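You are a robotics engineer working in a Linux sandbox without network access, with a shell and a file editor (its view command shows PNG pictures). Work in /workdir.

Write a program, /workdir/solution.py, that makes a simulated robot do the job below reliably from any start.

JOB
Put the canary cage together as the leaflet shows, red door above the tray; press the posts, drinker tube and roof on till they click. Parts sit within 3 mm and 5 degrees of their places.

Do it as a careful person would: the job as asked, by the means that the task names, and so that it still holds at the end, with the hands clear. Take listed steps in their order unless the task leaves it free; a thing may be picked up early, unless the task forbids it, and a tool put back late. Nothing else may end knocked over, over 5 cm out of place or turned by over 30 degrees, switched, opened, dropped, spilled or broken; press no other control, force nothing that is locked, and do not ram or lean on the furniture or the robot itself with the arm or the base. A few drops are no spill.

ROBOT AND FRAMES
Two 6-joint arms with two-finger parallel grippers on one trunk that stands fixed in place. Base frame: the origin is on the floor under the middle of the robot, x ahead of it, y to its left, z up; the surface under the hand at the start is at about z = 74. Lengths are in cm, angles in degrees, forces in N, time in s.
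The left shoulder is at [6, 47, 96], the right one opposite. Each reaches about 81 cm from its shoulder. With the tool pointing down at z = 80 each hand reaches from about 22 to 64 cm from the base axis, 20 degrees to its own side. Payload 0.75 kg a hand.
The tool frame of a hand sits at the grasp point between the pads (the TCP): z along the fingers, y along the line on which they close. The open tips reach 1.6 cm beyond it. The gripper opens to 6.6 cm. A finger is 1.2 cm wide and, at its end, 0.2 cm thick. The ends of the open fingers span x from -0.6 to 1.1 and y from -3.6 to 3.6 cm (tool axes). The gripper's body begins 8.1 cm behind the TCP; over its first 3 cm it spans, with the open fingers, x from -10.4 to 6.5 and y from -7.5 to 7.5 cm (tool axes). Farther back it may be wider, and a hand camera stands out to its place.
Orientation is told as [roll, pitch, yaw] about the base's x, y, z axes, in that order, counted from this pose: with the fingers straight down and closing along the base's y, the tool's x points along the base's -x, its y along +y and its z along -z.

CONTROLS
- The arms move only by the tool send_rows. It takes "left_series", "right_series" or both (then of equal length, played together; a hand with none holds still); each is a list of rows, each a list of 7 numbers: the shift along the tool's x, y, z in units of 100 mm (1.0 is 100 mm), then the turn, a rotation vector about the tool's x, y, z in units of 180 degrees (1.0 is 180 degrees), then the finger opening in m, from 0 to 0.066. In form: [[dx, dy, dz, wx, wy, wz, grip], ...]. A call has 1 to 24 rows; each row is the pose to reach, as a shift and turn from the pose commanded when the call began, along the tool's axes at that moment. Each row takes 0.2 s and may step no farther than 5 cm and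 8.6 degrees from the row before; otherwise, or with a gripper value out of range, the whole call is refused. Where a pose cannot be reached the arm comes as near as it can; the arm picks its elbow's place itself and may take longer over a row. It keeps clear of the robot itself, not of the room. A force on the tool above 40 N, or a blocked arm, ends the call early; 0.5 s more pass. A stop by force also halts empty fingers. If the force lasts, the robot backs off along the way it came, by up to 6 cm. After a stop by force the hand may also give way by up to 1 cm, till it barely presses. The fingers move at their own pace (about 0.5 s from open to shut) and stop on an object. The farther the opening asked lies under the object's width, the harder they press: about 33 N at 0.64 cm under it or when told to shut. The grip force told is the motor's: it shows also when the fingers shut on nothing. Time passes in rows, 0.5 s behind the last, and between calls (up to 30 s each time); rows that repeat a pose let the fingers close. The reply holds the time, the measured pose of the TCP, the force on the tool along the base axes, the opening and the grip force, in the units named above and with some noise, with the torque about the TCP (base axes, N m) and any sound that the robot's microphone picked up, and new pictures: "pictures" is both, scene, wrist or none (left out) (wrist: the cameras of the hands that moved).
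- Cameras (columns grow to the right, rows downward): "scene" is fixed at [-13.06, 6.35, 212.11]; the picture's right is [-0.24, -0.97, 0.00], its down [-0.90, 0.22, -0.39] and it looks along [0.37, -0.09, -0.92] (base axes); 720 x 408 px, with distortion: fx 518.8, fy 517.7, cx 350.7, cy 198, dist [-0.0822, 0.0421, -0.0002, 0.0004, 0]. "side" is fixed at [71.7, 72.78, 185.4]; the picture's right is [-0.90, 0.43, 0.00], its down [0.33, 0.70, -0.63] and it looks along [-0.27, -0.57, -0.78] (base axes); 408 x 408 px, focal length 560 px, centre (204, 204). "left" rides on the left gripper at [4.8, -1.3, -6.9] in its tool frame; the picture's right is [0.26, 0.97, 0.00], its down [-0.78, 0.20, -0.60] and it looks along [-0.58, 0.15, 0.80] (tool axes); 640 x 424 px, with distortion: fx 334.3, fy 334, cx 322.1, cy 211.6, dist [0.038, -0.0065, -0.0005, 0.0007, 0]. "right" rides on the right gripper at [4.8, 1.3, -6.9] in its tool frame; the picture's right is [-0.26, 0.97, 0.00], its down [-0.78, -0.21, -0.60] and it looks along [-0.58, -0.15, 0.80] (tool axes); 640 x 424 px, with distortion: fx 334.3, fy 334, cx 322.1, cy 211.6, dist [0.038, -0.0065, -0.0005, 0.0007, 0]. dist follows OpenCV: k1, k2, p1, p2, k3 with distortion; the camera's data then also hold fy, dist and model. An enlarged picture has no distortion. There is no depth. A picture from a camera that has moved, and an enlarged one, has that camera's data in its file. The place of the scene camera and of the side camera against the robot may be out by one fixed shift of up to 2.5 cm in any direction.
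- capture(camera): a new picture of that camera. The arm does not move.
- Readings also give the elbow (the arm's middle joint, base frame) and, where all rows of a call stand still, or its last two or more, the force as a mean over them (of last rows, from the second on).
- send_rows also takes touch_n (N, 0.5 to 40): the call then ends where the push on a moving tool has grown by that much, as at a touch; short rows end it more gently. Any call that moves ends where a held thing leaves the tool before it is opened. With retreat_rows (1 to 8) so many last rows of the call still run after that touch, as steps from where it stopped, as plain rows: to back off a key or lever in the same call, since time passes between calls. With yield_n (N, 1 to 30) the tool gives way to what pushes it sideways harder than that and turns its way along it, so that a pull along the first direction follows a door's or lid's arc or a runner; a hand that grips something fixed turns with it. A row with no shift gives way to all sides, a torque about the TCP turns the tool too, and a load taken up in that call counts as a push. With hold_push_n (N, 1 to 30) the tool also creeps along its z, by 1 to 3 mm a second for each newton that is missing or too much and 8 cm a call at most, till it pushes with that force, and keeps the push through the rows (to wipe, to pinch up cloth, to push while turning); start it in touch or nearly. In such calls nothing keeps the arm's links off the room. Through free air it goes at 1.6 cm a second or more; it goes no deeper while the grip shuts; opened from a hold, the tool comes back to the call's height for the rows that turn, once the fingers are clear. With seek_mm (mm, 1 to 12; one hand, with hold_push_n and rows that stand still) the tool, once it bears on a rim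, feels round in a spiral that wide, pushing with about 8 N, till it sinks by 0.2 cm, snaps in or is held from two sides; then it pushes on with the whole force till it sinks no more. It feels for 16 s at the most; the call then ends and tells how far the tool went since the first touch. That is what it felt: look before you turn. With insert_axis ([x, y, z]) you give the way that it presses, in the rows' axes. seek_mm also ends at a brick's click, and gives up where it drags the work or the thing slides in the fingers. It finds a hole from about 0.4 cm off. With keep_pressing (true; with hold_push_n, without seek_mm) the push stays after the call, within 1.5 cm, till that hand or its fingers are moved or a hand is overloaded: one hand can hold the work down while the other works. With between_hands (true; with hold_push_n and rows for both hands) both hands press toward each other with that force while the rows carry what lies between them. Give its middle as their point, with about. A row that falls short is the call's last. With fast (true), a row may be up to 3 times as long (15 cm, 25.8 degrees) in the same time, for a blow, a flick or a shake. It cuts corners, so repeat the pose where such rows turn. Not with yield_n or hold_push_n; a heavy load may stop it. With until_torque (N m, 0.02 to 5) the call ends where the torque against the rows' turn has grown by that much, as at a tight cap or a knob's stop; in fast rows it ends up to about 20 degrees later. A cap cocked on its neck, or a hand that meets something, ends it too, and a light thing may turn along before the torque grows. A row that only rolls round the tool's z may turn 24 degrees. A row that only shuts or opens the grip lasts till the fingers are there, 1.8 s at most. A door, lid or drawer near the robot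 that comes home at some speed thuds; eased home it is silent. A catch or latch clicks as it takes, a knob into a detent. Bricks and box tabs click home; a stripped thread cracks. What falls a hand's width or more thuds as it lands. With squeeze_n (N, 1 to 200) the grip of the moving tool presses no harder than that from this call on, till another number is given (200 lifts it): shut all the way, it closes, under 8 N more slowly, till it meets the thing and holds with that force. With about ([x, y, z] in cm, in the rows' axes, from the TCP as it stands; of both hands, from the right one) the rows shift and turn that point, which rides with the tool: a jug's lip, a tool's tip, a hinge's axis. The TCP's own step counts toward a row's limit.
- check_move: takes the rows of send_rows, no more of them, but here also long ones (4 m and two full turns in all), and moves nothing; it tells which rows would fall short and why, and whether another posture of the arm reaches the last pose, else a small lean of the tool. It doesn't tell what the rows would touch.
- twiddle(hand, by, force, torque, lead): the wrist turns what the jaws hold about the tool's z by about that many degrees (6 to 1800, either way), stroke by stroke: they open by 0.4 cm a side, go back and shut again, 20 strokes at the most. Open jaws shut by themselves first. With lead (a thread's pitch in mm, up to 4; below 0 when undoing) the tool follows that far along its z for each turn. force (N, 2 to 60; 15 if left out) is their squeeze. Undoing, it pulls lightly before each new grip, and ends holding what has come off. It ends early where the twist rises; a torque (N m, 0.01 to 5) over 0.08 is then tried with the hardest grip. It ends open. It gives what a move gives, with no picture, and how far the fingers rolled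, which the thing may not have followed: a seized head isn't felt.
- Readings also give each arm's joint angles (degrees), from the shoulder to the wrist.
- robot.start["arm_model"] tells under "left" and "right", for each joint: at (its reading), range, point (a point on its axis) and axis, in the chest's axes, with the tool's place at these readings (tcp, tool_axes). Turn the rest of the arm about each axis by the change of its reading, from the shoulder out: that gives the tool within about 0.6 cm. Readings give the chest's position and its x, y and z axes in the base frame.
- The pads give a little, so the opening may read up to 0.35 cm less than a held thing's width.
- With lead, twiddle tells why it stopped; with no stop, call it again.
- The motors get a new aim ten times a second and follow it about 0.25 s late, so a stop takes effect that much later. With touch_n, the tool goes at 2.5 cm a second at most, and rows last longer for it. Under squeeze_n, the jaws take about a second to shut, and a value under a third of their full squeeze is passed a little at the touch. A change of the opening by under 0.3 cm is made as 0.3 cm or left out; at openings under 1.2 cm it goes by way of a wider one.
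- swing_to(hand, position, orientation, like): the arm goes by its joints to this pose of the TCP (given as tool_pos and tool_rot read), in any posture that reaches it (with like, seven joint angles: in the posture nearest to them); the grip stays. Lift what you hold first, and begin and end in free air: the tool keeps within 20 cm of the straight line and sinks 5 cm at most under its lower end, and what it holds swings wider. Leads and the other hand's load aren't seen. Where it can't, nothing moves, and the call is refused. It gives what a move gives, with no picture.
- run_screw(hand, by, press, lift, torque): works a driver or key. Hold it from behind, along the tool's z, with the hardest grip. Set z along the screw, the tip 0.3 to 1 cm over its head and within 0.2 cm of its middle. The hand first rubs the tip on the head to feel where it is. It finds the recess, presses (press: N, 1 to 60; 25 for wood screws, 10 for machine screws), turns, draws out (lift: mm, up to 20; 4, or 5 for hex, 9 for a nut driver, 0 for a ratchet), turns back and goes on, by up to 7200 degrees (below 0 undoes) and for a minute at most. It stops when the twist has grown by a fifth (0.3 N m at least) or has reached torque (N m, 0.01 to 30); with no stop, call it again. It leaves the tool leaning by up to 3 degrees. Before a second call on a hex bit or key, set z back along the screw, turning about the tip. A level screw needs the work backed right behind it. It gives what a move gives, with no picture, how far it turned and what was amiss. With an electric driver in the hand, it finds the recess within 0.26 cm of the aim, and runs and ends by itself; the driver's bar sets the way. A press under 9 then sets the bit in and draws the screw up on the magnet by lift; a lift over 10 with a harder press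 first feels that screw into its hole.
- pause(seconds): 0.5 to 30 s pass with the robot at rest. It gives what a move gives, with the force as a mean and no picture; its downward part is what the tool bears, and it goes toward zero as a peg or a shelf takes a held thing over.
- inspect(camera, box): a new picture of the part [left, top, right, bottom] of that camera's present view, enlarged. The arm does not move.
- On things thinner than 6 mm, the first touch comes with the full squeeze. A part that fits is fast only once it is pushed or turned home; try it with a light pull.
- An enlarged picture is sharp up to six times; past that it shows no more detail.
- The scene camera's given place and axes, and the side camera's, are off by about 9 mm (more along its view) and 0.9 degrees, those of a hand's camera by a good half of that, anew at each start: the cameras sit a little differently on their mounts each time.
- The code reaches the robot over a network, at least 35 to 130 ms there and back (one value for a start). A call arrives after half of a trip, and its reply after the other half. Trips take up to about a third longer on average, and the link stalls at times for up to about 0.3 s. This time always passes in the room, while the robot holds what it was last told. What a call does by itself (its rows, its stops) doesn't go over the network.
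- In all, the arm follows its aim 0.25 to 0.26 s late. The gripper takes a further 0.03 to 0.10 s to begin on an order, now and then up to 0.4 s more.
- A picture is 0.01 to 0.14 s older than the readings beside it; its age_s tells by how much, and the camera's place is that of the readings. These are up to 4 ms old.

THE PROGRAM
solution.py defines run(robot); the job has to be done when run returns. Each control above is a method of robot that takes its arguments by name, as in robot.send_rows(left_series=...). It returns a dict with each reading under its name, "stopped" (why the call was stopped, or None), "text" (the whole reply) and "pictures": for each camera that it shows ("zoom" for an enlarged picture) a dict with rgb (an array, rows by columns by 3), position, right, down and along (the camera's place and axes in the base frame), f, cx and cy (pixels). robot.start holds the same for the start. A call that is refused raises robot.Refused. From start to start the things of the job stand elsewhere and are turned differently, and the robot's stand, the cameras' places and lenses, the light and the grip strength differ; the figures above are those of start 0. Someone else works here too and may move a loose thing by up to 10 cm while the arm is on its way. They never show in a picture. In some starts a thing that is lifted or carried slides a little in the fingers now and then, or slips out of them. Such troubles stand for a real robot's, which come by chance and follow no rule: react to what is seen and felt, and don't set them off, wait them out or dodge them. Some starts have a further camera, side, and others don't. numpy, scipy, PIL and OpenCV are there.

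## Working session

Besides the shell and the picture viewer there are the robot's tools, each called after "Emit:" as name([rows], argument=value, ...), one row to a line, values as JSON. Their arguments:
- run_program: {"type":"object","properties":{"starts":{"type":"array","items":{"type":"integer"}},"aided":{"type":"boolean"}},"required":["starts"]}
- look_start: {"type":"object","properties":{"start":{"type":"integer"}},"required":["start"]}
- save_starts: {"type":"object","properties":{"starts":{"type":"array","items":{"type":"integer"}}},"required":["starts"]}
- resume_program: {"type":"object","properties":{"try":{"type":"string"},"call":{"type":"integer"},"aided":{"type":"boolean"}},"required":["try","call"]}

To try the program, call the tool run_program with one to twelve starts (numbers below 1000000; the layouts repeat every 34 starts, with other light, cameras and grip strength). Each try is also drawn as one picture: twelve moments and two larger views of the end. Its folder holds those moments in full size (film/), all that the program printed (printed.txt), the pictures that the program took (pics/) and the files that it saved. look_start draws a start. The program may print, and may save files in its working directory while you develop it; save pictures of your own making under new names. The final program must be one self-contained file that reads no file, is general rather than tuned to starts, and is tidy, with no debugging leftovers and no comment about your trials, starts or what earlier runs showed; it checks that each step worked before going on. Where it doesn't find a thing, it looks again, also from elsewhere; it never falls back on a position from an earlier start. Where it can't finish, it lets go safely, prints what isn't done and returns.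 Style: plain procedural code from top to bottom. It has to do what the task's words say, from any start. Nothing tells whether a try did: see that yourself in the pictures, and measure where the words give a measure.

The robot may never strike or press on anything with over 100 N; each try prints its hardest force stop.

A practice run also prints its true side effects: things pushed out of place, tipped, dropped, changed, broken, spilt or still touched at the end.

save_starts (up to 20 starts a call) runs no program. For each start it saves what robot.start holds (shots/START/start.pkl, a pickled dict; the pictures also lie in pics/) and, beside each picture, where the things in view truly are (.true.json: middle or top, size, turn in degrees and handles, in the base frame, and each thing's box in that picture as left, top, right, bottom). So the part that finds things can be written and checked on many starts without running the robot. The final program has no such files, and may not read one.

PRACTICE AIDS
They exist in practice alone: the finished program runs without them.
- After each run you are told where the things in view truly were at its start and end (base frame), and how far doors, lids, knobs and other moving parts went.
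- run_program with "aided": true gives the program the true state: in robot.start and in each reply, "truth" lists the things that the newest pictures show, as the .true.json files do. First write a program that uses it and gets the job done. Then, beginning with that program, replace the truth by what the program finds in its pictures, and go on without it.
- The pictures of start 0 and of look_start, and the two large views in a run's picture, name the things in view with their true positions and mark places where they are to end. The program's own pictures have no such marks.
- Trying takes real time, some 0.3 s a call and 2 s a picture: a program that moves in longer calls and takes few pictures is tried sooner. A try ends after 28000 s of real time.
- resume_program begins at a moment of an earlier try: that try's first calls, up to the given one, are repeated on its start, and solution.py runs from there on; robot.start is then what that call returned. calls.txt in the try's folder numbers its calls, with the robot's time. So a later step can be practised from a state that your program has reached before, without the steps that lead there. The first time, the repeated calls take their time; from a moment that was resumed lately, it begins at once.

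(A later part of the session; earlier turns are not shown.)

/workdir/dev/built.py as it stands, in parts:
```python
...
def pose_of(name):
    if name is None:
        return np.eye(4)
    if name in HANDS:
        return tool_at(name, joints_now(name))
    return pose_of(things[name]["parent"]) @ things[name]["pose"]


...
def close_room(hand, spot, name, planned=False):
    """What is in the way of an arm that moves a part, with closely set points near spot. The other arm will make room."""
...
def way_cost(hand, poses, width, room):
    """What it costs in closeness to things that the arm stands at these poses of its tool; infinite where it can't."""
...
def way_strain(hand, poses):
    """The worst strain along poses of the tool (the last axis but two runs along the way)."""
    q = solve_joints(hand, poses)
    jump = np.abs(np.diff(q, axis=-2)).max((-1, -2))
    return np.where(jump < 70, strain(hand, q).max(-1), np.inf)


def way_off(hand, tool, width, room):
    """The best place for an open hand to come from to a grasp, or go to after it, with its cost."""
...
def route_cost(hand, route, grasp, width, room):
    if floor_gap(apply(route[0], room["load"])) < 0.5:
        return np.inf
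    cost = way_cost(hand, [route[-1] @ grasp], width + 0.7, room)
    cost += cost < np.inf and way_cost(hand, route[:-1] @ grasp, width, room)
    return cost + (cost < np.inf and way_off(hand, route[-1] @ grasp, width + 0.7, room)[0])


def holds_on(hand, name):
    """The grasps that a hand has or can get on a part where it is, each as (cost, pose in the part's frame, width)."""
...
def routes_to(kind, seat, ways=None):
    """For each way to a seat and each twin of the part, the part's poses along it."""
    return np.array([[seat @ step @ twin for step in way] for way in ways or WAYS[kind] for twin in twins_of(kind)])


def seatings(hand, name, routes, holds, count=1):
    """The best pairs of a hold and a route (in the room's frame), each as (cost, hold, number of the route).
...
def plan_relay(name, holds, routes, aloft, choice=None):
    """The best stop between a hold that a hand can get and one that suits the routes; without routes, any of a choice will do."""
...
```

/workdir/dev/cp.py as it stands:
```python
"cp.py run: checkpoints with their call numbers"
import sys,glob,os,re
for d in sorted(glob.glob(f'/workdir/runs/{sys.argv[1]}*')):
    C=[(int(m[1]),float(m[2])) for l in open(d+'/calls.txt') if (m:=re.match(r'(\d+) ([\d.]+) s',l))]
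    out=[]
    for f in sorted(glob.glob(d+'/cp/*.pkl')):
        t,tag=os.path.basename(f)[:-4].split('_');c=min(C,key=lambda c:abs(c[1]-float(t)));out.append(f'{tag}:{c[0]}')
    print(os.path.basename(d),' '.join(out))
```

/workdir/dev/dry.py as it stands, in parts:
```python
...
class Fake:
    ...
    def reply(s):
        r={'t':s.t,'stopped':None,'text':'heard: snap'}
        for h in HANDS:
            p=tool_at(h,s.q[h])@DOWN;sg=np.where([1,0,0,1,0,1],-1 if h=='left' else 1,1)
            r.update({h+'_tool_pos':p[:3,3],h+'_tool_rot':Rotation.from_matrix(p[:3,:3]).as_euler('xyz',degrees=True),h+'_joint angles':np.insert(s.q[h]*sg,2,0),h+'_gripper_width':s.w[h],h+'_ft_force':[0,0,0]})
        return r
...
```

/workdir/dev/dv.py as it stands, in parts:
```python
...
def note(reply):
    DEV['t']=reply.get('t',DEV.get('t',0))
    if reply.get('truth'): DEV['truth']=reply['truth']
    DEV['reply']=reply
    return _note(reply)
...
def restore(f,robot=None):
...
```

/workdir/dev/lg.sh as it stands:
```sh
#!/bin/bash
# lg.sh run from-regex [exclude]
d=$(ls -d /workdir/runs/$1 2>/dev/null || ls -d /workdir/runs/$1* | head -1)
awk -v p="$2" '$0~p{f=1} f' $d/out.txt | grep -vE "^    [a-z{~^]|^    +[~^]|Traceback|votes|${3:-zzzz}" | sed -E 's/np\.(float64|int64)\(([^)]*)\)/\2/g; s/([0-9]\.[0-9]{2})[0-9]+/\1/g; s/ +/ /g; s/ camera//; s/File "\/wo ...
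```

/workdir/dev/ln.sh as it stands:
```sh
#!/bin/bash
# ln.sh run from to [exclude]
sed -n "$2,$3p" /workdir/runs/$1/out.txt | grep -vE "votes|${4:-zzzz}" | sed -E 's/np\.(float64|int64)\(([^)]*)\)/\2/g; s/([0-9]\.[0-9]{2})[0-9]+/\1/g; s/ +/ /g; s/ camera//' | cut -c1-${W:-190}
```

```bash
cd /workdir/dev; ./lg.sh 035_start136 "STEP 9" "wider|settle|sight scene (roof|feeder|foot|tube|cuttle)" | awk '/STEP 13/{exit} {print}' | cut -c1-175
```

```text
 578.8 STEP 9 clip panel
 578.8 sight scene roof: share 0.84 d2 0.0 [ 0. -0. 0. -0.02 0. 0. ]
 578.8 sight scene feeder 2: share 0.77 d2 0.3 [ 0.03 0.07 -0.17 0.08 0. -0.06]
 578.8 sight scene foot: share 0.71 d2 0.3 [ 0. -0.02 0.15 0.01 -0.06 -0.12]
 578.8 sight scene tube: share 0.94 d2 0.0 [ 0.01 0.06 -0. -0.01 -0.02 -0. ]
 578.8 sight scene cuttlebone: share 0.62 d2 0.1 [-0.01 0. -0.02 -0.08 0.01 0.06]
 578.8 sight scene base: share 0.74 d2 1.0 [ 0.11 -0.06 -0.01 0.02 0. 0.38]
 578.8 sight scene feeder 1: share 0.74 d2 0.2 [-0.06 -0.06 -0.24 -0.01 0.06 0.07]
 578.8 rack (0.32, 0, 0)
 578.8 plan clip panel {'cost': 0.32, 'hand': 'left', 'hold': 0.3, 'route': 0}
 589.1 sight left clip panel: share 0.58 d2 0.4 [-0.12 -0. 0.11 -0.12 0.17 0.17]
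 590.6 measure clip panel doubt 0.13 {'clip panel': []}
 590.6 sight left clip panel: share 0.61 d2 0.5 [ 0.01 -0.01 0.07 0.02 -0.03 -0.06]
 594.8 grip left clip panel width 0.33 of 0.40 off [-0.02 0.09 0.01 -0.23 -0.03 -0.24]
 596.2 == checkpoint trouble cpu 123
clip panel: the clip panel has slipped out of the fingers; trying again
 597.2 left stopped: ['chest axes: [[1.0, 0.0, 0.0], [0.0, 1.0, 0.0], [0.0, 0.0, 1.0]]', 'stopped in row 1 (left hand): the held thing left the tool; the commanded pose i
 597.2 == checkpoint trouble cpu 123
clip panel: the left arm was stopped on its way; trying again
 608.0 sight scene roof: share 0.85 d2 0.1 [-0. -0. -0.01 -0.03 -0. -0. ]
 608.0 sight scene feeder 2: share 0.79 d2 0.2 [ 0.05 0.09 -0.22 0.09 -0. -0.02]
 608.0 sight scene foot: share 0.69 d2 0.2 [ 0.03 -0.04 0.27 0.03 -0.01 0.03]
 608.0 sight scene tube: share 0.94 d2 0.0 [ 0.01 0.06 -0. -0.01 0. -0. ]
 608.0 sight scene cuttlebone: share 0.61 d2 0.0 [-0.01 0. -0.03 -0.06 0.01 0.11]
 608.0 sight scene base: share 0.70 d2 0.7 [ 0. -0.03 0.02 -0.01 0.01 0.04]
 608.0 sight scene feeder 1: share 0.70 d2 0.1 [-0.04 -0.04 -0.17 -0.01 0.04 0.03]
 614.5 sight scene clip panel: share 0.57 d2 0.9 [-0.96 -0.02 0.03 0.45 -0.23 0.01]
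 614.5 measure clip panel doubt 0.16 {'clip panel': [True]}
 614.5 rack (0.32, 0, 0)
 614.5 plan clip panel {'cost': 0.32, 'hand': 'left', 'hold': 0.3, 'route': 0}
 623.7 sight left clip panel: share 0.58 d2 0.8 [-0.06 0.03 0.15 -0.02 0.11 0.14]
 625.3 measure clip panel doubt 0.13 {'clip panel': []}
 625.3 sight left clip panel: share 0.61 d2 0.6 [ 0. 0.01 0.02 -0.02 -0.02 0.09]
 628.9 grip left clip panel width 0.33 of 0.40 off [-0.02 0.1 0.08 -0. 0.06 -0.15]
 630.3 sight left clip panel: share 0.61 d2 0.4 [ 0.09 0.06 0. 0.35 -0.49 -0.07]
 630.3 plan clip panel {'cost': 0.0, 'hand': 'left', 'hold': 0.0, 'route': 0}
 630.3 == checkpoint held clip panel cpu 126
 633.6 sight left base: share 0.80 d2 0.4 [-0.01 0.07 -0.12 0.09 0.05 0.04]
 633.6 sight left clip panel: share 0.64 d2 1.0 [-0.01 -0.05 0.03 -0.13 0.1 -0.17]
 633.6 sight scene base: share 0.60 d2 0.7 [-0.01 0.01 0.03 0.03 0.07 0.02]
 633.6 sight scene clip panel: share 0.50 d2 7.5 [-0.09 -0.06 -0.05 0.4 0.09 0.01]
 633.6 measure clip panel doubt 0.08 {'clip panel': [True], 'base': [True]}
 637.3 lead [ 0. 0. 15.6] miss [ 0.07 -0.13 -0.02] force [ 0.9 -0.1 3.3] width 0.33 ERR [0.1 0.05 0.03] tilt 0
 641.2 lead [ 0. 0. 12.8] miss [-0.1 -0.12 0.19] force [ 2.5 -2.5 1.6] width 0.33 ERR [0.08 0.02 0.04] tilt 0
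 644.6 lead [ 0. 0. -0.2] miss [-0.17 -0.24 0.28] force [ 0.8 -0.9 3.4] width 0.33 ERR [0.12 0.13 0.03] tilt 0
 647.1 sight right base: share 0.83 d2 1.6 [-0.01 -0.07 -0.31 -0.02 -0.15 0.04]
 647.1 sight right clip panel: share 0.74 d2 0.6 [ 0.02 0.07 -0.1 1.33 0.11 -0.16]
 647.1 sight left base: share 0.76 d2 2.2 [ 0.2 0.09 0.02 -0.12 -0.03 0.19]
 647.1 sight left clip panel: share 0.66 d2 2.1 [ 0. -0.15 0.15 -1.57 -0.44 0.17]
 658.2 sight left base: share 0.63 d2 1.8 [-0.16 -0.16 -0.16 -0.06 0.16 0.06]
 658.2 sight left clip panel: share 0.69 d2 0.9 [-0.06 0.04 -0.01 0.04 0.44 0. ]
 658.2 measure clip panel doubt 0.11 {'clip panel': [True, True, True], 'base': [True, True, True]}
 658.2 seated? clip panel [True, True, True] off 0.10 [-0.08 -0.05 -0. -0.17 0.13 -0.04] ERR [ 0.06 -0.04 0.05] tilt 0
 658.2 == checkpoint s10 cpu 140
 658.2 errors base 0.0,-0.0,-0.0/0 tray -0.0,0.1,-0.1/0 gril -0.1,-0.2,0.0/0 door -0.1,0.1,0.0/-0 clip -0.0,-0.1,0.0/0 end -0.2,0.1,0.1/-0 end -0.1,0.1,0.1/-0 perc -0.0,0
 658.2 STEP 10 door panel
 658.2 sight scene roof: share 0.85 d2 0.0 [ 0. 0. 0.01 -0.03 -0. 0. ]
 658.2 sight scene feeder 2: share 0.74 d2 0.3 [ 0.03 0.07 -0.15 0.03 -0.01 -0.03]
 658.2 sight scene foot: share 0.69 d2 0.2 [ 0.02 -0.04 0.25 0.04 -0.01 -0. ]
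 658.2 sight scene tube: share 0.94 d2 0.0 [ 0.01 0.06 -0. -0.02 -0. -0. ]
 658.2 sight scene cuttlebone: share 0.66 d2 0.1 [-0. -0. -0.03 -0.02 0.02 -0.08]
 658.2 sight scene base: share 0.63 d2 0.8 [-0.05 -0.05 -0.02 -0.02 0. 0.01]
 658.2 rack (0.27, 0, 0)
 658.2 plan door panel {'cost': 0.27, 'hand': 'left', 'hold': 0.3, 'route': 0}
 665.8 sight left door panel: share 0.54 d2 0.7 [ 0.03 -0.14 0.08 -0.73 -0.16 -0.08]
 667.4 measure door panel doubt 0.15 {'door panel': []}
 667.4 sight left door panel: share 0.51 d2 0.4 [ 0.01 -0.06 0.01 -0.1 -0. 0.01]
 670.2 grip left door panel width 0.33 of 0.40 off [ 0. 0.06 -0. 0.06 -0.12 -0.04]
 671.6 sight left door panel: share 0.45 d2 1.6 [ 0.16 0.15 -0.02 0.77 -0.62 -0.34]
 671.6 plan door panel {'cost': 0.0, 'hand': 'left', 'hold': 0.0, 'route': 0}
 671.6 == checkpoint held door panel cpu 143
 677.3 sight left base: share 0.70 d2 0.5 [-0.1 0.01 -0.04 -0.03 0.08 -0.17]
 677.3 sight left door panel: share 0.41 d2 9.7 [ 0.02 -0.08 -0.03 -0.14 -0.09 -0.12]
 682.7 sight right base: share 0.74 d2 0.3 [ 0.16 0.08 -0.1 0.04 -0.19 -0.08]
 682.7 sight right door panel: share 0.44 d2 11.7 [-0.15 -0.11 -0.2 -0.19 0.66 0.29]
 687.3 sight right base: share 0.65 d2 0.2 [ 0.02 0.07 -0.04 0.05 -0.08 0.01]
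 687.3 sight right door panel: share 0.54 d2 11.0 [-0.13 -0.16 -0.12 -0.44 0.52 0.36]
 687.3 measure door panel doubt 0.07 {'door panel': [False, True], 'base': [True, True]}
 689.1 lead [ 0. 0. 15.6] miss [ 0.03 -0.1 -0.23] force [ 4.4 -8.4 2.4] width 0.33 ERR [ 0.03 -0.09 0.11] tilt 1
 692.3 lead [ 0. 0. 12.8] miss [0.06 0.11 0.13] force [ 3.1 -7.4 1.5] width 0.33 ERR [-0.01 -0.02 0.07] tilt 0
 695.6 lead [ 0. 0. -0.2] miss [0.11 0.14 0.33] force [-0.1 2.6 5.1] width 0.33 ERR [0.01 0.08 0.18] tilt 0
 698.2 sight right base: share 0.72 d2 0.3 [ 0.02 -0.05 -0.01 -0.04 -0.03 0.06]
 698.2 sight right door panel: share 0.65 d2 0.2 [ 0.1 -0.07 -0.01 -0.44 -0.1 0.07]
 698.2 sight left base: share 0.58 d2 0.9 [ 0.08 0.08 -0.04 0.08 -0.06 0.13]
 698.2 sight left door panel: share 0.58 d2 1.7 [ 0.02 -0.08 0.07 0.09 -0.01 -0.05]
 698.2 measure door panel doubt 0.11 {'door panel': [True, True], 'base': [True, True]}
 698.2 seated? door panel [True, True] off 0.19 [ 0.12 -0.12 0.05 -0.38 -0.14 -0.02] ERR [ 0.05 -0.08 0.09] tilt 0
 698.2 == checkpoint s11 cpu 157
 698.2 errors base -0.1,0.0,-0.0/0 tray -0.1,0.2,-0.1/0 gril -0.2,-0.1,0.0/0 door -0.2,-0.0,0.1/0 clip -0.1,-0.0,0.0/0 end -0.2,0.1,0.1/-0 end -0.2,0.1,0.1/-0 perc -0.0,0
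 698.2 STEP 11 rack
 698.2 == checkpoint s12 cpu 157
 698.2 errors base -0.1,0.0,-0.0/0 tray -0.1,0.2,-0.1/0 gril -0.2,-0.1,0.0/0 door -0.2,-0.0,0.1/0 clip -0.1,-0.0,0.0/0 end -0.2,0.1,0.1/-0 end -0.2,0.1,0.1/-0 perc -0.0,0
 698.2 STEP 12 end panel
 698.2 sight scene roof: share 0.84 d2 0.1 [ 0. -0. 0. -0.02 0. -0. ]
 698.2 sight scene feeder 2: share 0.78 d2 0.1 [ 0.02 0.05 -0.13 0.07 -0.01 -0. ]
 698.2 sight scene foot: share 0.71 d2 0.2 [ 0.02 -0.03 0.23 0.02 -0.03 -0.03]
 698.2 sight scene tube: share 0.94 d2 0.0 [ 0.01 0.06 -0. -0.01 0. -0. ]
 698.2 sight scene cuttlebone: share 0.63 d2 0.1 [-0.01 0. -0.02 -0.07 0.01 0.05]
 698.2 sight scene base: share 0.61 d2 0.2 [-0.01 0.02 -0.07 0.01 -0.01 0.03]
 698.2 plan end panel 1 {'cost': 4.57, 'hand': 'left', 'hold': 1.0, 'stop': array([29.2, 13.3, 96. ]), 'new hold': 0.8}
 720.0 sight left end panel 1: share 0.63 d2 0.5 [ 0.16 0.14 0.08 0.51 -0.11 0.12]
 721.4 measure end panel 1 doubt 0.15 {'end panel 1': []}
 721.4 sight left end panel 1: share 0.54 d2 2.9 [ 0.07 -0.12 -0.02 -0.4 -0.08 0.04]
 726.2 grip left end panel 1 width 0.33 of 0.40 off [ 0.06 0. -0.01 0.14 0.01 -0.33]
 727.5 sight left end panel 1: share 0.62 d2 1.8 [ 0.14 0.2 0.07 0.86 -0.57 0.36]
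 727.5 plan end panel 1 {'cost': 3.63, 'hand': 'left', 'hold': 0.0, 'stop': array([29.2, 13.3, 96. ]), 'new hold': 0.8}
 747.3 sight right end panel 1: share 0.85 d2 2.2 [-0.19 0.13 0.11 -0.12 0.05 -0.53]
 748.7 sight right end panel 1: share 0.62 d2 6.1 [-0.01 -0.28 0.04 -1.25 -0.14 -0.01]
 748.7 sight scene end panel 1: share 0.79 d2 4.3 [ 0.23 -0.06 -0.13 -0.24 -0.45 -0.35]
 748.7 measure end panel 1 doubt 0.15 {'end panel 1': [True, True]}
 754.3 grip right end panel 1 width 0.31 of 0.40 off [-0.08 0.04 -0.06 -0.08 -0.05 -0.28]
 756.9 sight right end panel 1: share 0.61 d2 0.8 [ 0.24 0. -0.1 -0.02 -0.62 -0.22]
 756.9 plan end panel 1 {'cost': 0.0, 'hand': 'right', 'hold': 0.0, 'route': 1}
 756.9 == checkpoint held end panel 1 cpu 168
 768.5 sight right base: share 0.49 d2 0.1 [ 0.09 0.04 -0. 0.04 -0.09 0.07]
 768.5 sight right end panel 1: share 0.65 d2 13.5 [-0.01 0.11 -0.03 0.28 -0.08 0.13]
 768.5 measure end panel 1 doubt 0.09 {'end panel 1': [], 'base': []}
 771.5 lead [ 0. 0. 15.6] miss [ 0.06 0.05 -0.05] force [0.9 0.3 1.6] width 0.29 ERR [-0.03 0.23 0.89] tilt 1
 774.0 lead [ 0. 0. 12.8] miss [ 0.26 -0.03 -0.07] force [2.2 3.3 2.7] width 0.29 ERR [-0.02 0.17 0.86] tilt 2
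 777.2 lead [ 0. 0. -0.2] miss [0.32 0.3 1.02] force [-2.3 -1.5 17.2] width 0.29 ERR [-0.1 0.15 0.86] tilt 0
 778.2 lead [0. 0. 1.82] miss [ 0.16 0.12 -0.04] force [ 0.8 0. -3.8] width 0.29 ERR [-0.01 0.18 0.82] tilt 1
 778.2 sight right end panel 1: share 0.69 d2 1.4 [ 0.27 0.1 -0.3 0.34 -0.94 0.24]
 780.0 lead [ 0. 0. -0.5] miss [0.3 0.26 1.02] force [-1.3 -1.6 16.6] width 0.29 ERR [-0.2 0.06 0.56] tilt 0
 781.0 lead [0. 0. 1.52] miss [ 0.19 0.16 -0.1 ] force [ 0.3 -0.1 -4.5] width 0.29 ERR [-0.16 0.11 0.56] tilt 1
 781.0 sight right end panel 1: share 0.70 d2 1.6 [ 0.14 0.11 -0.19 0.57 -0.68 0.22]
 782.9 lead [ 0. 0. -0.8] miss [0.34 0.36 1.15] force [-2.2 -2. 16.9] width 0.29 ERR [-0.28 0.28 0.38] tilt 0
 783.8 lead [0. 0. 1.35] miss [ 0.19 0.2 -0.02] force [ 0.4 1.6 -4.8] width 0.29 ERR [-0.25 0.22 0.36] tilt 1
 783.8 sight right end panel 1: share 0.70 d2 0.6 [ 0.12 -0.01 -0.27 0.13 -0.66 0.08]
 788.8 == checkpoint trouble cpu 173
end panel: the end panel does not slide down; trying again
 795.6 sight scene roof: share 0.85 d2 0.0 [-0. 0. 0. -0.02 -0. 0. ]
 795.6 sight scene feeder 2: share 0.78 d2 0.2 [ 0.04 0.08 -0.19 0.06 -0.01 0.03]
 795.6 sight scene tube: share 0.96 d2 0.0 [ 0.01 0.03 0. 0. -0.02 -0. ]
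 795.6 sight scene cuttlebone: share 0.64 d2 0.1 [-0.01 0. -0.02 -0.07 0.01 0.09]
 795.6 sight scene base: share 0.58 d2 5.4 [-0.09 0.08 0.11 -0. 0. 0.03]
 795.6 sight scene feeder 1: share 0.74 d2 0.1 [-0.02 -0.02 -0.09 -0.02 0.05 0.03]
 795.6 plan end panel 1 {'cost': inf}
 795.6 == checkpoint trouble cpu 175
end panel: the arms can't bring the end panel to its place; trying again
 795.6 sight scene roof: share 0.85 d2 0.0 [-0. -0. 0. -0.02 -0. -0. ]
 795.6 sight scene feeder 2: share 0.78 d2 0.1 [ 0.04 0.07 -0.16 0.07 -0.01 0.02]
 795.6 sight scene tube: share 0.96 d2 0.0 [ 0. 0.01 0. 0. -0.02 -0. ]
 795.6 sight scene cuttlebone: share 0.64 d2 0.1 [-0.01 0. -0.02 -0.07 0.01 0.1 ]
 795.6 sight scene base: share 0.59 d2 1.1 [-0.02 0.01 0.1 -0. 0. 0.03]
 795.6 sight scene feeder 1: share 0.73 d2 0.2 [-0.02 -0.02 -0.09 -0.02 0.06 -0. ]
 795.6 plan end panel 1 {'cost': inf}
 811.8 plan end panel 2 {'cost': 0.21, 'hand': 'left', 'hold': 0.2, 'route': 0}
 818.2 sight left end panel 2: share 0.65 d2 0.6 [-0. 0.08 0.05 0.47 0.05 -0.4 ]
 819.7 sight left end panel 2: share 0.66 d2 0.6 [ 0.08 0.03 0.06 0. -0.02 0.1 ]
 819.7 measure end panel 2 doubt 0.11 {'end panel 2': [True]}
 823.0 grip left end panel 2 width 0.31 of 0.40 off [-0.04 -0.01 -0.03 -0.19 0.14 0. ]
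 824.3 sight left end panel 2: share 0.67 d2 0.5 [-0.08 0.09 -0.04 0.24 0.2 -0.2 ]
 824.3 plan end panel 2 {'cost': 0.0, 'hand': 'left', 'hold': 0.0, 'route': 0}
 824.3 == checkpoint held end panel 2 cpu 180
 832.9 sight left base: share 0.78 d2 0.4 [-0.06 -0.1 0.03 -0.11 -0.02 0.08]
 832.9 sight left end panel 2: share 0.63 d2 3.3 [-0.04 -0.05 -0.03 -0.12 0.19 0.15]
 832.9 sight scene base: share 0.63 d2 0.9 [-0.02 0.02 0.08 0.01 -0. 0.14]
 832.9 sight scene end panel 2: share 0.61 d2 2.0 [ 0.06 -0.02 0.22 0.02 -0.26 0.13]
 832.9 measure end panel 2 doubt 0.06 {'end panel 2': [True], 'base': [True]}
 836.5 lead [ 0. 0. 15.6] miss [ 0.08 0.08 -0.23] force [ 5.4 -7.8 3.4] width 0.31 ERR [-0.04 0.01 0.03] tilt 0
 840.1 lead [ 0. 0. 12.8] miss [-0.12 -0.04 0.01] force [ 4.4 -8. 1.7] width 0.31 ERR [-0.03 0. 0.07] tilt 0
 843.5 lead [ 0. 0. -0.2] miss [-0.13 -0. 0.21] force [ 1.4 -0.2 6. ] width 0.31 ERR [-0.03 0. 0.07] tilt 0
 846.4 sight scene base: share 0.59 d2 0.1 [-0.03 0. -0.04 0. 0.01 0.01]
 846.4 sight scene end panel 2: share 0.64 d2 0.1 [-0.09 0.04 0.04 0.18 0.1 0.15]
 846.4 sight left base: share 0.60 d2 1.3 [-0.12 -0. -0.2 -0.11 0.12 0.18]
 846.4 sight left end panel 2: share 0.62 d2 0.2 [-0.01 0.01 -0.02 0.1 -0.02 0.03]
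 846.4 measure end panel 2 doubt 0.12 {'end panel 2': [True, True], 'base': [True, True]}
 846.4 seated? end panel 2 [True, True] off 0.11 [-0.1 0.04 0.01 0.23 0.09 0.18] ERR [-0.07 -0.01 0.07] tilt 0
 846.4 == checkpoint s13 cpu 191
 846.4 errors base -0.1,0.0,-0.0/1 tray -0.1,0.2,-0.1/1 gril -0.2,-0.0,0.0/-0 door -0.2,-0.1,0.1/1 clip -0.1,0.1,0.0/-0 end -4.3,-7.6,6.8/4 end -0.1,0.1,0.1/-0 perc -0.0,
```

View /workdir/runs/035_start136/film.png

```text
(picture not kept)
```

```bash
cd /workdir/dev; ls ../runs/035_start136/cp | tr '\n' ' '; python cp.py 035_start136 | tail -22 | tr '\n' ';'; grep -n "def true_error" -A12 dv.py; sed -n 1,200p src/b_shapes.py | grep -n "def panel" -A22
```

```text
00077.2_s1.pkl 00089.4_heldgrille.pkl 00113.2_s2.pkl 00214.6_heldtray.pkl 00240.6_s3.pkl 00283.6_s4.pkl 00366.1_s5.pkl 00382.7_heldpost4.pkl 00415.7_s6.pkl 00428.9_heldpost1.pkl 00487.0_s7.pkl 00508.0_heldpost2.pkl 00535.8_s8.pkl 00552.0_heldpost3.pkl 00578.8_s9.pkl 00596.2_trouble.pkl 00597.2_trouble.pkl 00630.3_heldclippanel.pkl 00658.2_s10.pkl 00671.6_helddoorpanel.pkl 00698.2_s11.pkl 00698.2_s12.pkl 00756.9_heldendpanel1.pkl 00788.8_trouble.pkl 00795.6_trouble.pkl 00824.3_heldendpanel2.pkl 00846.4_s13.pkl 00872.9_trouble.pkl 00948.8_trouble.pkl 00971.8_trouble.pkl 01001.0_trouble.pkl 01027.5_trouble.pkl 035_start136 s1:35 heldgrille:44 s2:60 heldtray:121 s3:139 s4:159 s5:210 heldpost4:222 s6:241 heldpost1:250 s7:282 heldpost2:293 s8:310 heldpost3:322 s9:339 trouble:351 trouble:352 heldclippanel:370 s10:385 helddoorpanel:395 s11:409 s12:409 heldendpanel1:440 trouble:458 trouble:460 heldendpanel2:476 s13:488 trouble:500 trouble:550 trouble:563 trouble:579 trouble:595;148:def true_error(name):
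149-    "belief minus truth of a part's middle against the base, in the base's axes"
150-    tr=DEV['reply'].get('truth') or DEV['truth'] or []
151-    b=[t for t in tr if t['name']=='cage base'];c=[t for t in tr if NAMES.get(t['name'],t['name']).replace('drinker ','').replace('cage ','')==kind_of(name)]
152-    if not b or not c: return ''
153-    B=pose_of('base');mine=centre_of(name)-apply(B,(0,0,2.3));t=min(c,key=lambda t:norm(mine-np.subtract(t['centre'],b[0]['centre'])));e=mine-np.subtract(t['centre'],b[0]['centre'])
154-    return 'ERR '+str(e@B[:3,:3])+' tilt %d'%t['tilt']
155-_checkpoint=checkpoint
156-def checkpoint(tag):
157-    "a forced slip, for the kinds that drops.json names for this start"
158-    _checkpoint(tag)
159-    if 'drops' not in DEV: DEV['drops']=list(json.load(open('/workdir/dev/drops.json')).get(os.getcwd().split('start')[-1],[]))
160-    if tag.startswith('held ') and kind_of(tag[5:]) in DEV['drops']:
39:def panel_frame(half):
40-    wedge = taper([(0, (0.25 - half, half - 0.25), (-0.06, 0.06)), (0.4, (-half, half), (-0.2, 0.2)), (1, (-half, half), (-0.2, 0.2))], WHITE)
41-    return [wedge, box((-half, half), (-0.2, 0.2), (12.7, 13.9), WHITE), *mirrored([box((half - 0.8, half), (-0.2, 0.2), (1, 12.7), WHITE)])]
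42-
43-
44-def window(left, right, sill, top):
45-    return [box(xs, (-0.2, 0.2), zs, WHITE) for xs, zs in (
46-        ((left - 0.3, right + 0.3), (sill - 0.8, sill)), ((left - 0.3, right + 0.3), (top, top + 0.3)),
47-        ((left - 0.3, left), (sill, top)), ((right, right + 0.3), (sill, top)))]
48-
49-
50-def wires(half, left=0.0, right=0.0, sill=5.0, top=5.0):
51-    spans = [((-half, left), (1, 12.7)), ((right, half), (1, 12.7)), ((-half, half), (1, sill)), ((-half, half), (top, 12.7))]
52-    return [box(xs, (-0.08, 0.08), zs, WIRE) for xs, zs in spans]
53-
54-
55-def cradles():
56-    cheek = taper([(z, (inner, 0.95), (-0.1, 1.2)) for z, inner in ((6.4, 0.65), (7.5, 0.65), (7.9, 0.87))], GREEN)
57-    return mirrored(moved([box((-0.95, 0.95), (-0.1, 1.2), (6, 6.4), GREEN), *mirrored([cheek])], shift(4.5)))
58-
59-
60-def clip_panel_shape():
61-    clip = [box((-2, 2), (-0.2, 1.7), (4.4, 4.7), YELLOW), box((-2, 2), (-0.2, 0.2), (4.7, 7), YELLOW),
--
117:def panel_rack_shape():
118-    blocks = [box((-13.05, 13.05), ys, (0.6, 2.5), WOOD) for ys in ((0.26, 4.6), (5.1, 7.25))]
119-    return make_shape([box((-13.05, 13.05), (-7.25, 7.25), (0, 0.6), WOOD), *mirrored(blocks, 1)], 0.4)
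120-
121-
122-def post_rack_shape():
123-    return make_shape([box((-2.2, 2.2), (-10, 10), (0, 2.3), WOOD)], 0.4)
124-
125-
126-def tube_shape():
127-    return make_shape([rod([(0, 1.39), (5.65, 1.39), (6.12, 1.1)], PALE, sides=24)], 0.15)
128-
129-
130-SHAPES = {"base": base_shape(), "grille": grille_shape(), "tray": tray_shape(), "post": post_shape(),
131-          "clip panel": clip_panel_shape(), "door panel": door_panel_shape(), "end panel": end_panel_shape(),
132-          "perch": make_shape([perch_solid()], 0.15), "cuttlebone": cuttlebone_shape(), "foot": foot_shape(),
133-          "feeder": feeder_shape(), "tube": tube_shape(), "roof": roof_shape(), "post rack": post_rack_shape(),
134-          "panel rack": panel_rack_shape(), "perch rack": make_shape(perch_rack_solids())}
135-
136-RACKED = {
137-    "post rack": {f"post {k + 1}": shift(0, 5 * k - 7.5, 2.3) for k in range(4)},
138-    "panel rack": {"end panel 1": shift(-7.2, -4.85, 0.6) @ turn("x", 2), "end panel 2": shift(7.2, -4.85, 0.6) @ turn("x", 2),
139-                   "door panel": shift(0, 0, 0.6) @ turn("x", -1.8),
```

```bash
cd /workdir/dev; cat > t.py <<'E'
import dry
from dv import *
np.set_printoptions(precision=2,suppress=True)
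for f in ('00756.9_heldendpanel1','00788.8_trouble'):
  restore(f'../runs/035_start136/cp/{f}.pkl');state.robot=dry.Fake();note(state.robot.reply())
  n='end panel 1';h='right';print(f,pose_of(n)[:3,3],inv(things[n]['pose']))
  H=holds_on(h,n)
  for seat in SEATS['end panel']:
    routes=pose_of('base')@routes_to('end panel',seat);print(' seat',routes[0,-1,:3,3],len(seatings(h,n,routes,H)))
    room=close_room(h,routes[0,-1,:3,3],n,True)
    for r in routes:
        T=r@H[0][1];print('  strain',way_strain(h,T),'route',route_cost(h,r,*H[0][1:],room),[way_cost(h,[t],.4,room) for t in T],way_cost(h,[T[-1]],1.1,room),way_off(h,T[-1],1.1,room)[0])
  print([ (p['cost']) for p in (plan_relay(n,{k:holds_on(k,n) for k in HANDS},pose_of('base')@routes_to('end panel',s),True) for s in SEATS['end panel'])])
E
python t.py
```

```text
00756.9_heldendpanel1 [29.61 12.95 95.81] [[-0.96 -0.   -0.27  1.79]
 [-0.    1.   -0.   -0.  ]
 [ 0.27  0.   -0.96 13.59]
 [ 0.    0.    0.    1.  ]]
 seat [33.71  8.03 78.61] 0
  strain inf route inf [inf, inf, inf] inf inf
  strain inf route inf [inf, inf, inf] inf inf
 seat [ 34.19 -11.96  78.59] 1
  strain 3.4732859793897273 route 0.0 [0, 0, 0] 0 0.0
  strain 0.0 route 0.0 [0, 0, 0] 0 0.0
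[inf, inf]
00788.8_trouble [ 34.21 -11.78  94.87] [[-0.95  0.01 -0.31  1.84]
 [ 0.01  1.   -0.02  0.02]
 [ 0.31 -0.02 -0.95 14.3 ]
 [ 0.    0.    0.    1.  ]]
 seat [33.71  8.03 78.61] 0
  strain inf route inf [inf, inf, 0] 0 inf
  strain inf route inf [inf, inf, inf] inf inf
 seat [ 34.2  -11.97  78.59] 1
  strain inf route inf [inf, 0, 0] 0 0.0
  strain 0.0 route 0.0 [0, 0, 0] 0 0.0
[inf, inf]
```

```bash
cd /workdir/dev; for r in 33 140 144 146; do echo "=========== $r"; n=$(grep -nE "trying again|stopped:" ../runs/035_start$r/out.txt | cut -d: -f1); for k in $n; do W=200 ./ln.sh 035_start$r $((k-14)) $((k+1)) "wider|settle|errors"; echo ...; done; done
```

```text
=========== 33
1222.8 sight right roof: share 0.38 d2 1.7 [ 0.03 0.05 0.15 0.48 -0.43 -0.39]
1222.8 sight scene base: share 0.33 d2 0.2 [-0.02 -0. 0.05 0. -0.01 0.02]
1222.8 sight scene roof: share 0.76 d2 0.3 [-0.06 0.05 0.12 0.22 0.66 -0.14]
1234.3 sight left base: share 0.50 d2 4.6 [-0.09 -0.3 -0.52 -0.4 0.22 0.22]
1234.3 sight left roof: share 0.56 d2 15.2 [ 0.14 -0.15 -0.09 0.45 -0.39 0.06]
1234.3 measure roof doubt 0.07 {'roof': [False, True, True], 'base': [False, False, True]}
1236.7 lead [0. 0. 1.5] miss [-0.03 0.05 0.05] force [0.8 1.1 1.3] width 1.3 
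1238.1 lead [0. 0. 0.4] miss [-0.08 -0. -0.14] force [1.4 0.8 1.7] width 1.3 
1239.7 press 14 [ 0.08 -0.13 0.06] force [ 4.2 4.9 12.6] 
1241.3 press 21 [ 0.1 -0.19 0.04] force [ 6.7 10.7 18.4] 
1243.0 press 27 [ 0.25 -0.27 -0.09] force [ 4.6 4.9 21.2] heard: snap
1244.8 right stopped: ['stops so far: 1, the hardest at 40 N', 'stopped in row 6 (right hand): the force on the tool passed its limit at 40 N (the readings are from after the stop); the commanded pose
1246.4 press 33 [ 0.58 -0.43 -0.81] force [0.8 0.6 0.7] heard: snap
...
=========== 140
 231.9 plan tube {'cost': 4.35, 'hand': 'right', 'hold': 0.0, 'stop': array([ 37. , -23.1, 75.4]), 'new hold': 0.6}
 243.0 sight right tube: share 0.82 d2 0.1 [ 0.15 0.04 -0.02 0.04 -0.06 0.05]
 243.0 plan base {'cost': 0.35, 'hand': 'left', 'hold': 0.3, 'route': 0}
 247.4 sight left base: share 0.89 d2 0.4 [-0.01 -0.12 0.02 -0.2 -0.04 0.07]
 248.8 measure base doubt 0.15 {'base': []}
 248.8 sight left base: share 0.88 d2 0.3 [-0.04 0. 0.03 -0.08 -0.01 0.06]
 252.4 grip left base width 2.16 of 2.20 off [ 0.04 -0. -0.05 -0.03 -0.08 -0. ]
 253.5 sight left base: share 0.95 d2 0.1 [ 0.04 0.01 -0.03 -0.03 -0. -0.13]
 253.5 plan base {'cost': 0.0, 'hand': 'left', 'hold': 0.0, 'route': 0}
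 256.1 left stopped: ['chest axes: [[1.0, 0.0, 0.0], [0.0, 1.0, 0.0], [0.0, 0.0, 1.0]]', 'stopped in row 5 (left hand): the held thing left the tool; the commanded pose is now the measured one']
 257.7 == checkpoint trouble cpu 82
...
 243.0 sight right tube: share 0.82 d2 0.1 [ 0.15 0.04 -0.02 0.04 -0.06 0.05]
 243.0 plan base {'cost': 0.35, 'hand': 'left', 'hold': 0.3, 'route': 0}
 247.4 sight left base: share 0.89 d2 0.4 [-0.01 -0.12 0.02 -0.2 -0.04 0.07]
 248.8 measure base doubt 0.15 {'base': []}
 248.8 sight left base: share 0.88 d2 0.3 [-0.04 0. 0.03 -0.08 -0.01 0.06]
 252.4 grip left base width 2.16 of 2.20 off [ 0.04 -0. -0.05 -0.03 -0.08 -0. ]
 253.5 sight left base: share 0.95 d2 0.1 [ 0.04 0.01 -0.03 -0.03 -0. -0.13]
 253.5 plan base {'cost': 0.0, 'hand': 'left', 'hold': 0.0, 'route': 0}
 256.1 left stopped: ['chest axes: [[1.0, 0.0, 0.0], [0.0, 1.0, 0.0], [0.0, 0.0, 1.0]]', 'stopped in row 5 (left hand): the held thing left the tool; the commanded pose is now the measured one']
 257.7 == checkpoint trouble cpu 82
cage site: the base has slipped out of the fingers; trying again
 265.4 sight scene roof: share 0.80 d2 0.6 [-0.03 -0.05 -0.09 -0.01 0.01 0.01]
...
=========== 144
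 312.9 grip left feeder 2 width 4.29 of 4.40 off [0.09 0.05 0.02 0.14 0.37 0.05]
 314.0 sight left feeder 2: share 0.41 d2 1.4 [-0.03 0.16 0.02 -0.37 0.13 -0.15]
 314.0 plan feeder 2 {'cost': 0.0, 'hand': 'left', 'hold': 0.0, 'route': 0}
 325.3 sight left feeder 2: share 0.75 d2 0.9 [-0.06 0.16 -0.11 -0.14 0. 0.21]
 325.3 sight right base: share 0.80 d2 0.2 [-0.07 -0.19 -0.05 -0.1 -0.01 0.03]
 325.3 sight right tray: share 0.31 d2 1.3 [ 0.06 -0.47 0.04 0.17 0.16 -0.33]
 325.3 sight scene base: share 0.53 d2 1.2 [-0.16 0.01 0.12 0.01 0.03 -0.05]
 325.3 sight scene tray: share 0.59 d2 1.4 [-0.01 -0.54 0.04 0.4 0.02 0.13]
 325.3 measure tray doubt 0.03 {'tray': [False, True], 'base': [True, True]}
 325.3 tray out 0.49 ERR [ 0.02 -0.03 -0.04] tilt 0
 325.3 == checkpoint trouble cpu 93
cage site: no clear way for the left arm; trying again
 331.2 sight scene roof: share 0.79 d2 0.1 [-0.01 -0.01 -0.02 -0.04 -0.01 0. ]
...
=========== 146
 191.2 lead [ 0. -13.1 0.17] miss [-0.08 -0.04 -0.01] force [-4.1 -2.5 3.1] width 0.6 ERR [ 0.06 0.02 -0.01] tilt 0
 193.0 lead [ 0. -11. 0.15] miss [-0.17 -0.31 -0.19] force [-5.1 -2.8 1.7] width 0.6 ERR [-0.01 1.04 0.03] tilt 1
 194.8 lead [ 0. -8.2 -0.15] miss [-0.34 -0.53 -0.19] force [-7.1 -3.6 3.1] width 0.6 ERR [-0.14 3.72 -0.07] tilt 0
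 197.8 sight left base: share 0.15 d2 2.2 [-0.1 -0.13 -0.02 -0.05 -0.01 0.5 ]
 197.8 sight left tray: share 0.84 d2 16.1 [-0.21 -0.65 -0.26 0.46 0.27 0.97]
 197.8 sight scene base: share 0.80 d2 26.2 [ 0.06 3.66 0.01 -0.01 -0. 0.45]
 197.8 sight scene tray: share 0.73 d2 18.1 [-0.11 -3.32 -0. -0.13 -0.11 -0.37]
 197.8 measure tray doubt 0.03 {'tray': [True, True], 'base': [False, True]}
 197.8 tray out 12.36 ERR [0.12 0.07 0.21] tilt 0
 197.8 == checkpoint trouble cpu 72
tray: the tray is not in its place; trying again
 209.9 sight scene base: share 0.79 d2 0.5 [0.01 0.01 0.08 0. 0. 0.08]
...
 480.6 sight scene post 2: share 0.63 d2 3.5 [ 1.39 -0.19 0.21 -0.41 -4.04 0.29]
 480.6 sight left base: share 0.88 d2 3.1 [-0.05 -0.03 0.04 -0.08 0.03 -0.01]
 480.6 sight left post 2: share 0.90 d2 3.3 [ 0.06 -0.15 -0.3 -0.13 -0.07 0.11]
 480.6 measure post 2 doubt 0.05 {'post 2': [True, True], 'base': [True, True]}
 484.6 lead [0. 0. 2.1] miss [ 0.06 -0.51 -0.34] force [ 0. 6.5 10.6] width 1.73 ERR [0.1 0.25 0.13] tilt 5
 490.1 lead [0. 0. 0.8] miss [-0.08 0.32 0.94] force [-1.2 -5.9 11. ] width 1.7 ERR [0.01 0.29 0.1 ] tilt 6
 490.8 lead [0. 0. 2.6] miss [ 0.28 -0.08 -0.88] force [ 0.2 -1.1 -3.8] width 1.7 ERR [-0. 0.4 0.08] tilt 7
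 491.8 == checkpoint trouble cpu 117
post: the post does not go in; trying again
 499.1 sight scene roof: share 0.90 d2 0.1 [ 0.01 0. 0.06 -0.03 -0. -0. ]
...
```

```bash
cd /workdir/dev; n=$(grep -n "post does not go in" ../runs/035_start146/out.txt | cut -d: -f1); W=170 ./ln.sh 035_start146 $((n-85)) $((n+32)) "errors|sight scene (roof|feeder|foot|tube|cuttle)" | grep -v "settle"; python cp.py 035_start146 | tr ' ' '\n' | grep -E "post|trouble" | tr '\n' ' '
```

```text
 416.5 lead [0. 0. 0.8] miss [-0. -0.02 0.01] force [1.5 0.9 2.8] width 1.7 ERR [20.08 0.01 0.86] tilt 0
 418.4 press 14 [ 0.11 -0.12 0.04] force [-0.8 -1.4 12.7] 
 420.0 press 21 [ 0.05 -0.08 -0.06] force [ 0.8 -0.1 19.4] heard: snap
 423.5 == checkpoint s7 cpu 105
 423.5 STEP 7 post
 423.5 sight scene roof: share 0.89 d2 0.1 [ 0.01 0. 0.04 -0.03 -0. 0. ]
 423.5 sight scene feeder 2: share 0.75 d2 0.2 [ 0.05 0.07 -0.24 0.01 -0.02 0.02]
 423.5 sight scene tube: share 0.95 d2 0.1 [ 0.01 0.08 -0. 0. -0.04 0. ]
 423.5 sight scene base: share 0.66 d2 0.3 [ 0.02 0. 0.11 -0.01 0. -0.03]
 423.5 sight scene feeder 1: share 0.71 d2 0.4 [-0.03 -0.07 -0.16 -0.04 0.05 -0.1 ]
 423.5 plan post 2 {'cost': 0.80, 'hand': 'right', 'hold': 0.8, 'route': 3}
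 433.3 sight right post 2: share 0.80 d2 12.7 [-0.79 -0.09 0.15 -0.27 -0.4 -0.94]
 434.7 sight right post 2: share 0.83 d2 3.4 [-0.23 0.06 -0.09 -0.02 -0.16 -0.6 ]
 434.7 measure post 2 doubt 0.08 {'post 2': [True]}
 437.6 grip right post 2 width 1.73 of 1.80 off [ 0.01 0.13 0.03 -0.17 0.04 0.07]
 439.0 sight right post 2: share 0.73 d2 1.0 [-0.32 0.01 -0.05 -0. 1.18 0.03]
 439.0 plan post 2 {'cost': 0.0, 'hand': 'right', 'hold': 0.0, 'route': 3}
 439.0 == checkpoint held post 2 cpu 107
 442.9 sight right base: share 0.85 d2 0.7 [-0.04 -0.21 -0.15 -0.23 0.07 -0.01]
 442.9 sight right post 2: share 0.63 d2 0.2 [-0.06 -0. -0. -0.04 0.26 -0.02]
 442.9 sight scene base: share 0.67 d2 1.2 [ 0.02 0.01 -0.1 -0.04 0.02 -0.02]
 442.9 sight scene post 2: share 0.71 d2 3.6 [-0.31 0.14 -0.23 0.09 0.57 -0.25]
 442.9 sight left base: share 0.80 d2 0.2 [ 0.13 -0.15 0.07 -0.01 -0.06 -0.16]
 442.9 sight left post 2: share 0.64 d2 0.7 [ 0.05 -0.04 0.01 -0.01 0.01 0.1 ]
 442.9 measure post 2 doubt 0.05 {'post 2': [True, True], 'base': [True, True]}
 446.4 lead [0. 0. 2.1] miss [-0.21 0.21 0.28] force [1.8 8.4 1.3] width 1.7 ERR [0.17 0.1 0.64] tilt 1
 451.9 lead [0. 0. 0.8] miss [-0.39 0.4 1.55] force [-1. 4.5 17.2] width 1.73 ERR [0.08 0.21 0.7 ] tilt 1
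 452.7 lead [0. 0. 2.6] miss [ 0.06 -0.09 0. ] force [-1.2 -5.2 -2.6] width 1.73 ERR [0.11 0.19 0.66] tilt 2
 452.7 sight right post 2: share 0.66 d2 1.2 [ 0.05 0.13 -0.06 0.77 -0.09 -0.04]
 452.7 sight scene base: share 0.69 d2 0.2 [-0.02 -0. -0.08 -0.01 0.02 0.03]
 452.7 sight scene post 2: share 0.60 d2 4.7 [ 0.3 -0.04 -0.06 -0.2 -1.54 0.39]
 452.7 sight left base: share 0.76 d2 0.4 [-0.03 0. -0.01 0. 0. 0.01]
 452.7 sight left post 2: share 0.69 d2 0.2 [-0.01 -0.01 0.03 0. -0.01 -0.12]
 452.7 measure post 2 doubt 0.05 {'post 2': [True, True], 'base': [True, True]}
 455.7 lead [0. 0. 2.1] miss [0.08 0.07 0.19] force [ 0.1 6.1 11.4] width 1.73 ERR [0.17 0.1 0.65] tilt 2
 461.3 lead [0. 0. 0.8] miss [-0.2 0.5 1.43] force [-0.9 -3. 18.4] width 1.73 ERR [0.12 0.2 0.59] tilt 3
 462.1 lead [0. 0. 2.6] miss [ 0.03 -0.31 -0.26] force [-1. -8.2 -1.3] width 1.73 ERR [0.17 0.25 0.6 ] tilt 4
 462.1 sight right post 2: share 0.61 d2 0.8 [ 0.07 0.1 0.03 0.59 0.09 -0.18]
 462.1 sight scene base: share 0.67 d2 0.1 [-0.01 -0.01 0. -0.02 0.01 -0.09]
 462.1 wider post 2: share 0.55 -> 0.57 d2 23
 462.1 sight scene post 2: share 0.57 d2 0.6 [ 0.72 -0.08 -0.16 -0.22 -4.02 1.19]
 462.1 sight left base: share 0.74 d2 1.6 [-0.09 -0.01 -0. 0.02 0.03 -0.04]
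 462.1 sight left post 2: share 0.71 d2 0.9 [-0.03 -0.02 0.04 -0.03 0.09 -0.53]
 472.4 sight left base: share 0.89 d2 0.4 [-0.01 0.23 -0.02 0.1 0.04 0.25]
 472.4 sight left post 2: share 0.79 d2 0.8 [ 0.01 -0.06 0.03 -0.11 -0.05 -0.05]
 472.4 measure post 2 doubt 0.04 {'post 2': [True, True, True], 'base': [True, True, True]}
 473.9 lead [0. 0. 2.1] miss [-0.26 -0.54 0.11] force [-1.2 1.9 10.8] width 1.73 ERR [0.16 0.08 0.47] tilt 2
 479.7 lead [0. 0. 0.8] miss [-0.18 0.65 1.32] force [-0.5 1.7 17.3] width 1.7 ERR [0.23 0.37 0.48] tilt 7
 480.6 lead [0. 0. 2.6] miss [ 0.41 -0.08 -0.49] force [-0.7 -1.8 -1.3] width 1.7 ERR [0.22 0.39 0.47] tilt 8
 480.6 sight right post 2: share 0.67 d2 11.9 [-0.15 -0.06 -0.37 -0.8 -3.62 -0.55]
 480.6 sight scene base: share 0.67 d2 0.1 [-0.03 -0.02 -0.04 -0.01 0. -0.02]
 480.6 wider post 2: share 0.35 -> 0.63 d2 8
 480.6 sight scene post 2: share 0.63 d2 3.5 [ 1.39 -0.19 0.21 -0.41 -4.04 0.29]
 480.6 sight left base: share 0.88 d2 3.1 [-0.05 -0.03 0.04 -0.08 0.03 -0.01]
 480.6 sight left post 2: share 0.90 d2 3.3 [ 0.06 -0.15 -0.3 -0.13 -0.07 0.11]
 480.6 measure post 2 doubt 0.05 {'post 2': [True, True], 'base': [True, True]}
 484.6 lead [0. 0. 2.1] miss [ 0.06 -0.51 -0.34] force [ 0. 6.5 10.6] width 1.73 ERR [0.1 0.25 0.13] tilt 5
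 490.1 lead [0. 0. 0.8] miss [-0.08 0.32 0.94] force [-1.2 -5.9 11. ] width 1.7 ERR [0.01 0.29 0.1 ] tilt 6
 490.8 lead [0. 0. 2.6] miss [ 0.28 -0.08 -0.88] force [ 0.2 -1.1 -3.8] width 1.7 ERR [-0. 0.4 0.08] tilt 7
 491.8 == checkpoint trouble cpu 117
post: the post does not go in; trying again
 499.1 sight scene roof: share 0.90 d2 0.1 [ 0.01 0. 0.06 -0.03 -0. -0. ]
 499.1 sight scene feeder 2: share 0.77 d2 0.2 [ 0.04 0.07 -0.23 0.05 -0.01 0. ]
 499.1 sight scene foot: share 0.62 d2 1.4 [-0.04 0.02 0.2 -0.06 -0.07 -0.15]
 499.1 sight scene tube: share 0.87 d2 0.3 [ 0.03 0.33 -0.05 -0.04 -0.01 0. ]
 499.1 sight scene base: share 0.62 d2 0.1 [ 0. 0.03 0.01 0.01 0. -0.09]
 499.1 sight scene feeder 1: share 0.71 d2 0.2 [-0.04 -0.06 -0.15 -0.02 0.07 -0.07]
 499.1 plan post 2 {'cost': 0.0, 'hand': 'right', 'hold': 0.0, 'route': 0}
 499.1 == checkpoint held post 2 cpu 118
 507.8 sight right base: share 0.85 d2 0.2 [ 0.04 -0.08 -0.08 -0.01 -0.1 0.12]
 507.8 sight right post 2: share 0.72 d2 3.8 [ 0.08 0.11 0.02 0.21 -2.73 0.01]
 507.8 sight scene base: share 0.50 d2 1.8 [-0.03 -0.06 -0.22 -0.03 0.01 0.13]
 507.8 wider post 2: share 0.43 -> 0.51 d2 4
 507.8 sight scene post 2: share 0.43 d2 4.4 [-0.21 0.07 -0.11 -0.03 1.05 -0.72]
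 513.0 sight left base: share 0.84 d2 0.1 [ 0.05 -0.07 0.05 -0.03 -0.05 -0.09]
 513.0 wider post 2: share 0.19 -> 0.89 d2 7
 513.0 sight left post 2: share 0.89 d2 1.4 [ 1.19 0.06 0.04 0.22 -4.1 -0.5 ]
 519.0 sight left base: share 0.88 d2 1.5 [-0.12 -0.04 -0.04 0.16 0.38 -0.21]
 519.0 sight left post 2: share 0.86 d2 1.4 [-0.03 0.07 -0.08 -0.19 -0.3 0.33]
 519.0 measure post 2 doubt 0.05 {'post 2': [False, True, True], 'base': [True, True, True]}
 520.7 lead [0. 0. 2.1] miss [ 0.07 -0.16 -0.38] force [0.6 1. 3.1] width 1.7 ERR [ 0.02 0.03 -0.03] tilt 1
 523.8 lead [0. 0. 0.8] miss [ 0.03 0.06 -0.07] force [0.9 1.3 2.5] width 1.7 ERR [ 0.03 0.1 -0.02] tilt 0
 525.6 press 14 [ 0.18 0.21 -0.09] force [-0.5 -2.3 18. ] heard: snap
 529.1 == checkpoint s8 cpu 121
 529.1 STEP 8 post
 529.1 sight scene roof: share 0.90 d2 0.1 [ 0.02 0.01 0.06 -0.02 0. -0. ]
 529.1 sight scene feeder 2: share 0.77 d2 0.3 [ 0.05 0.09 -0.29 0.02 -0. -0.05]
trouble:106 heldpost3:207 heldpost4:233 heldpost2:260 trouble:311 heldpost2:313 heldpost1:348 
```

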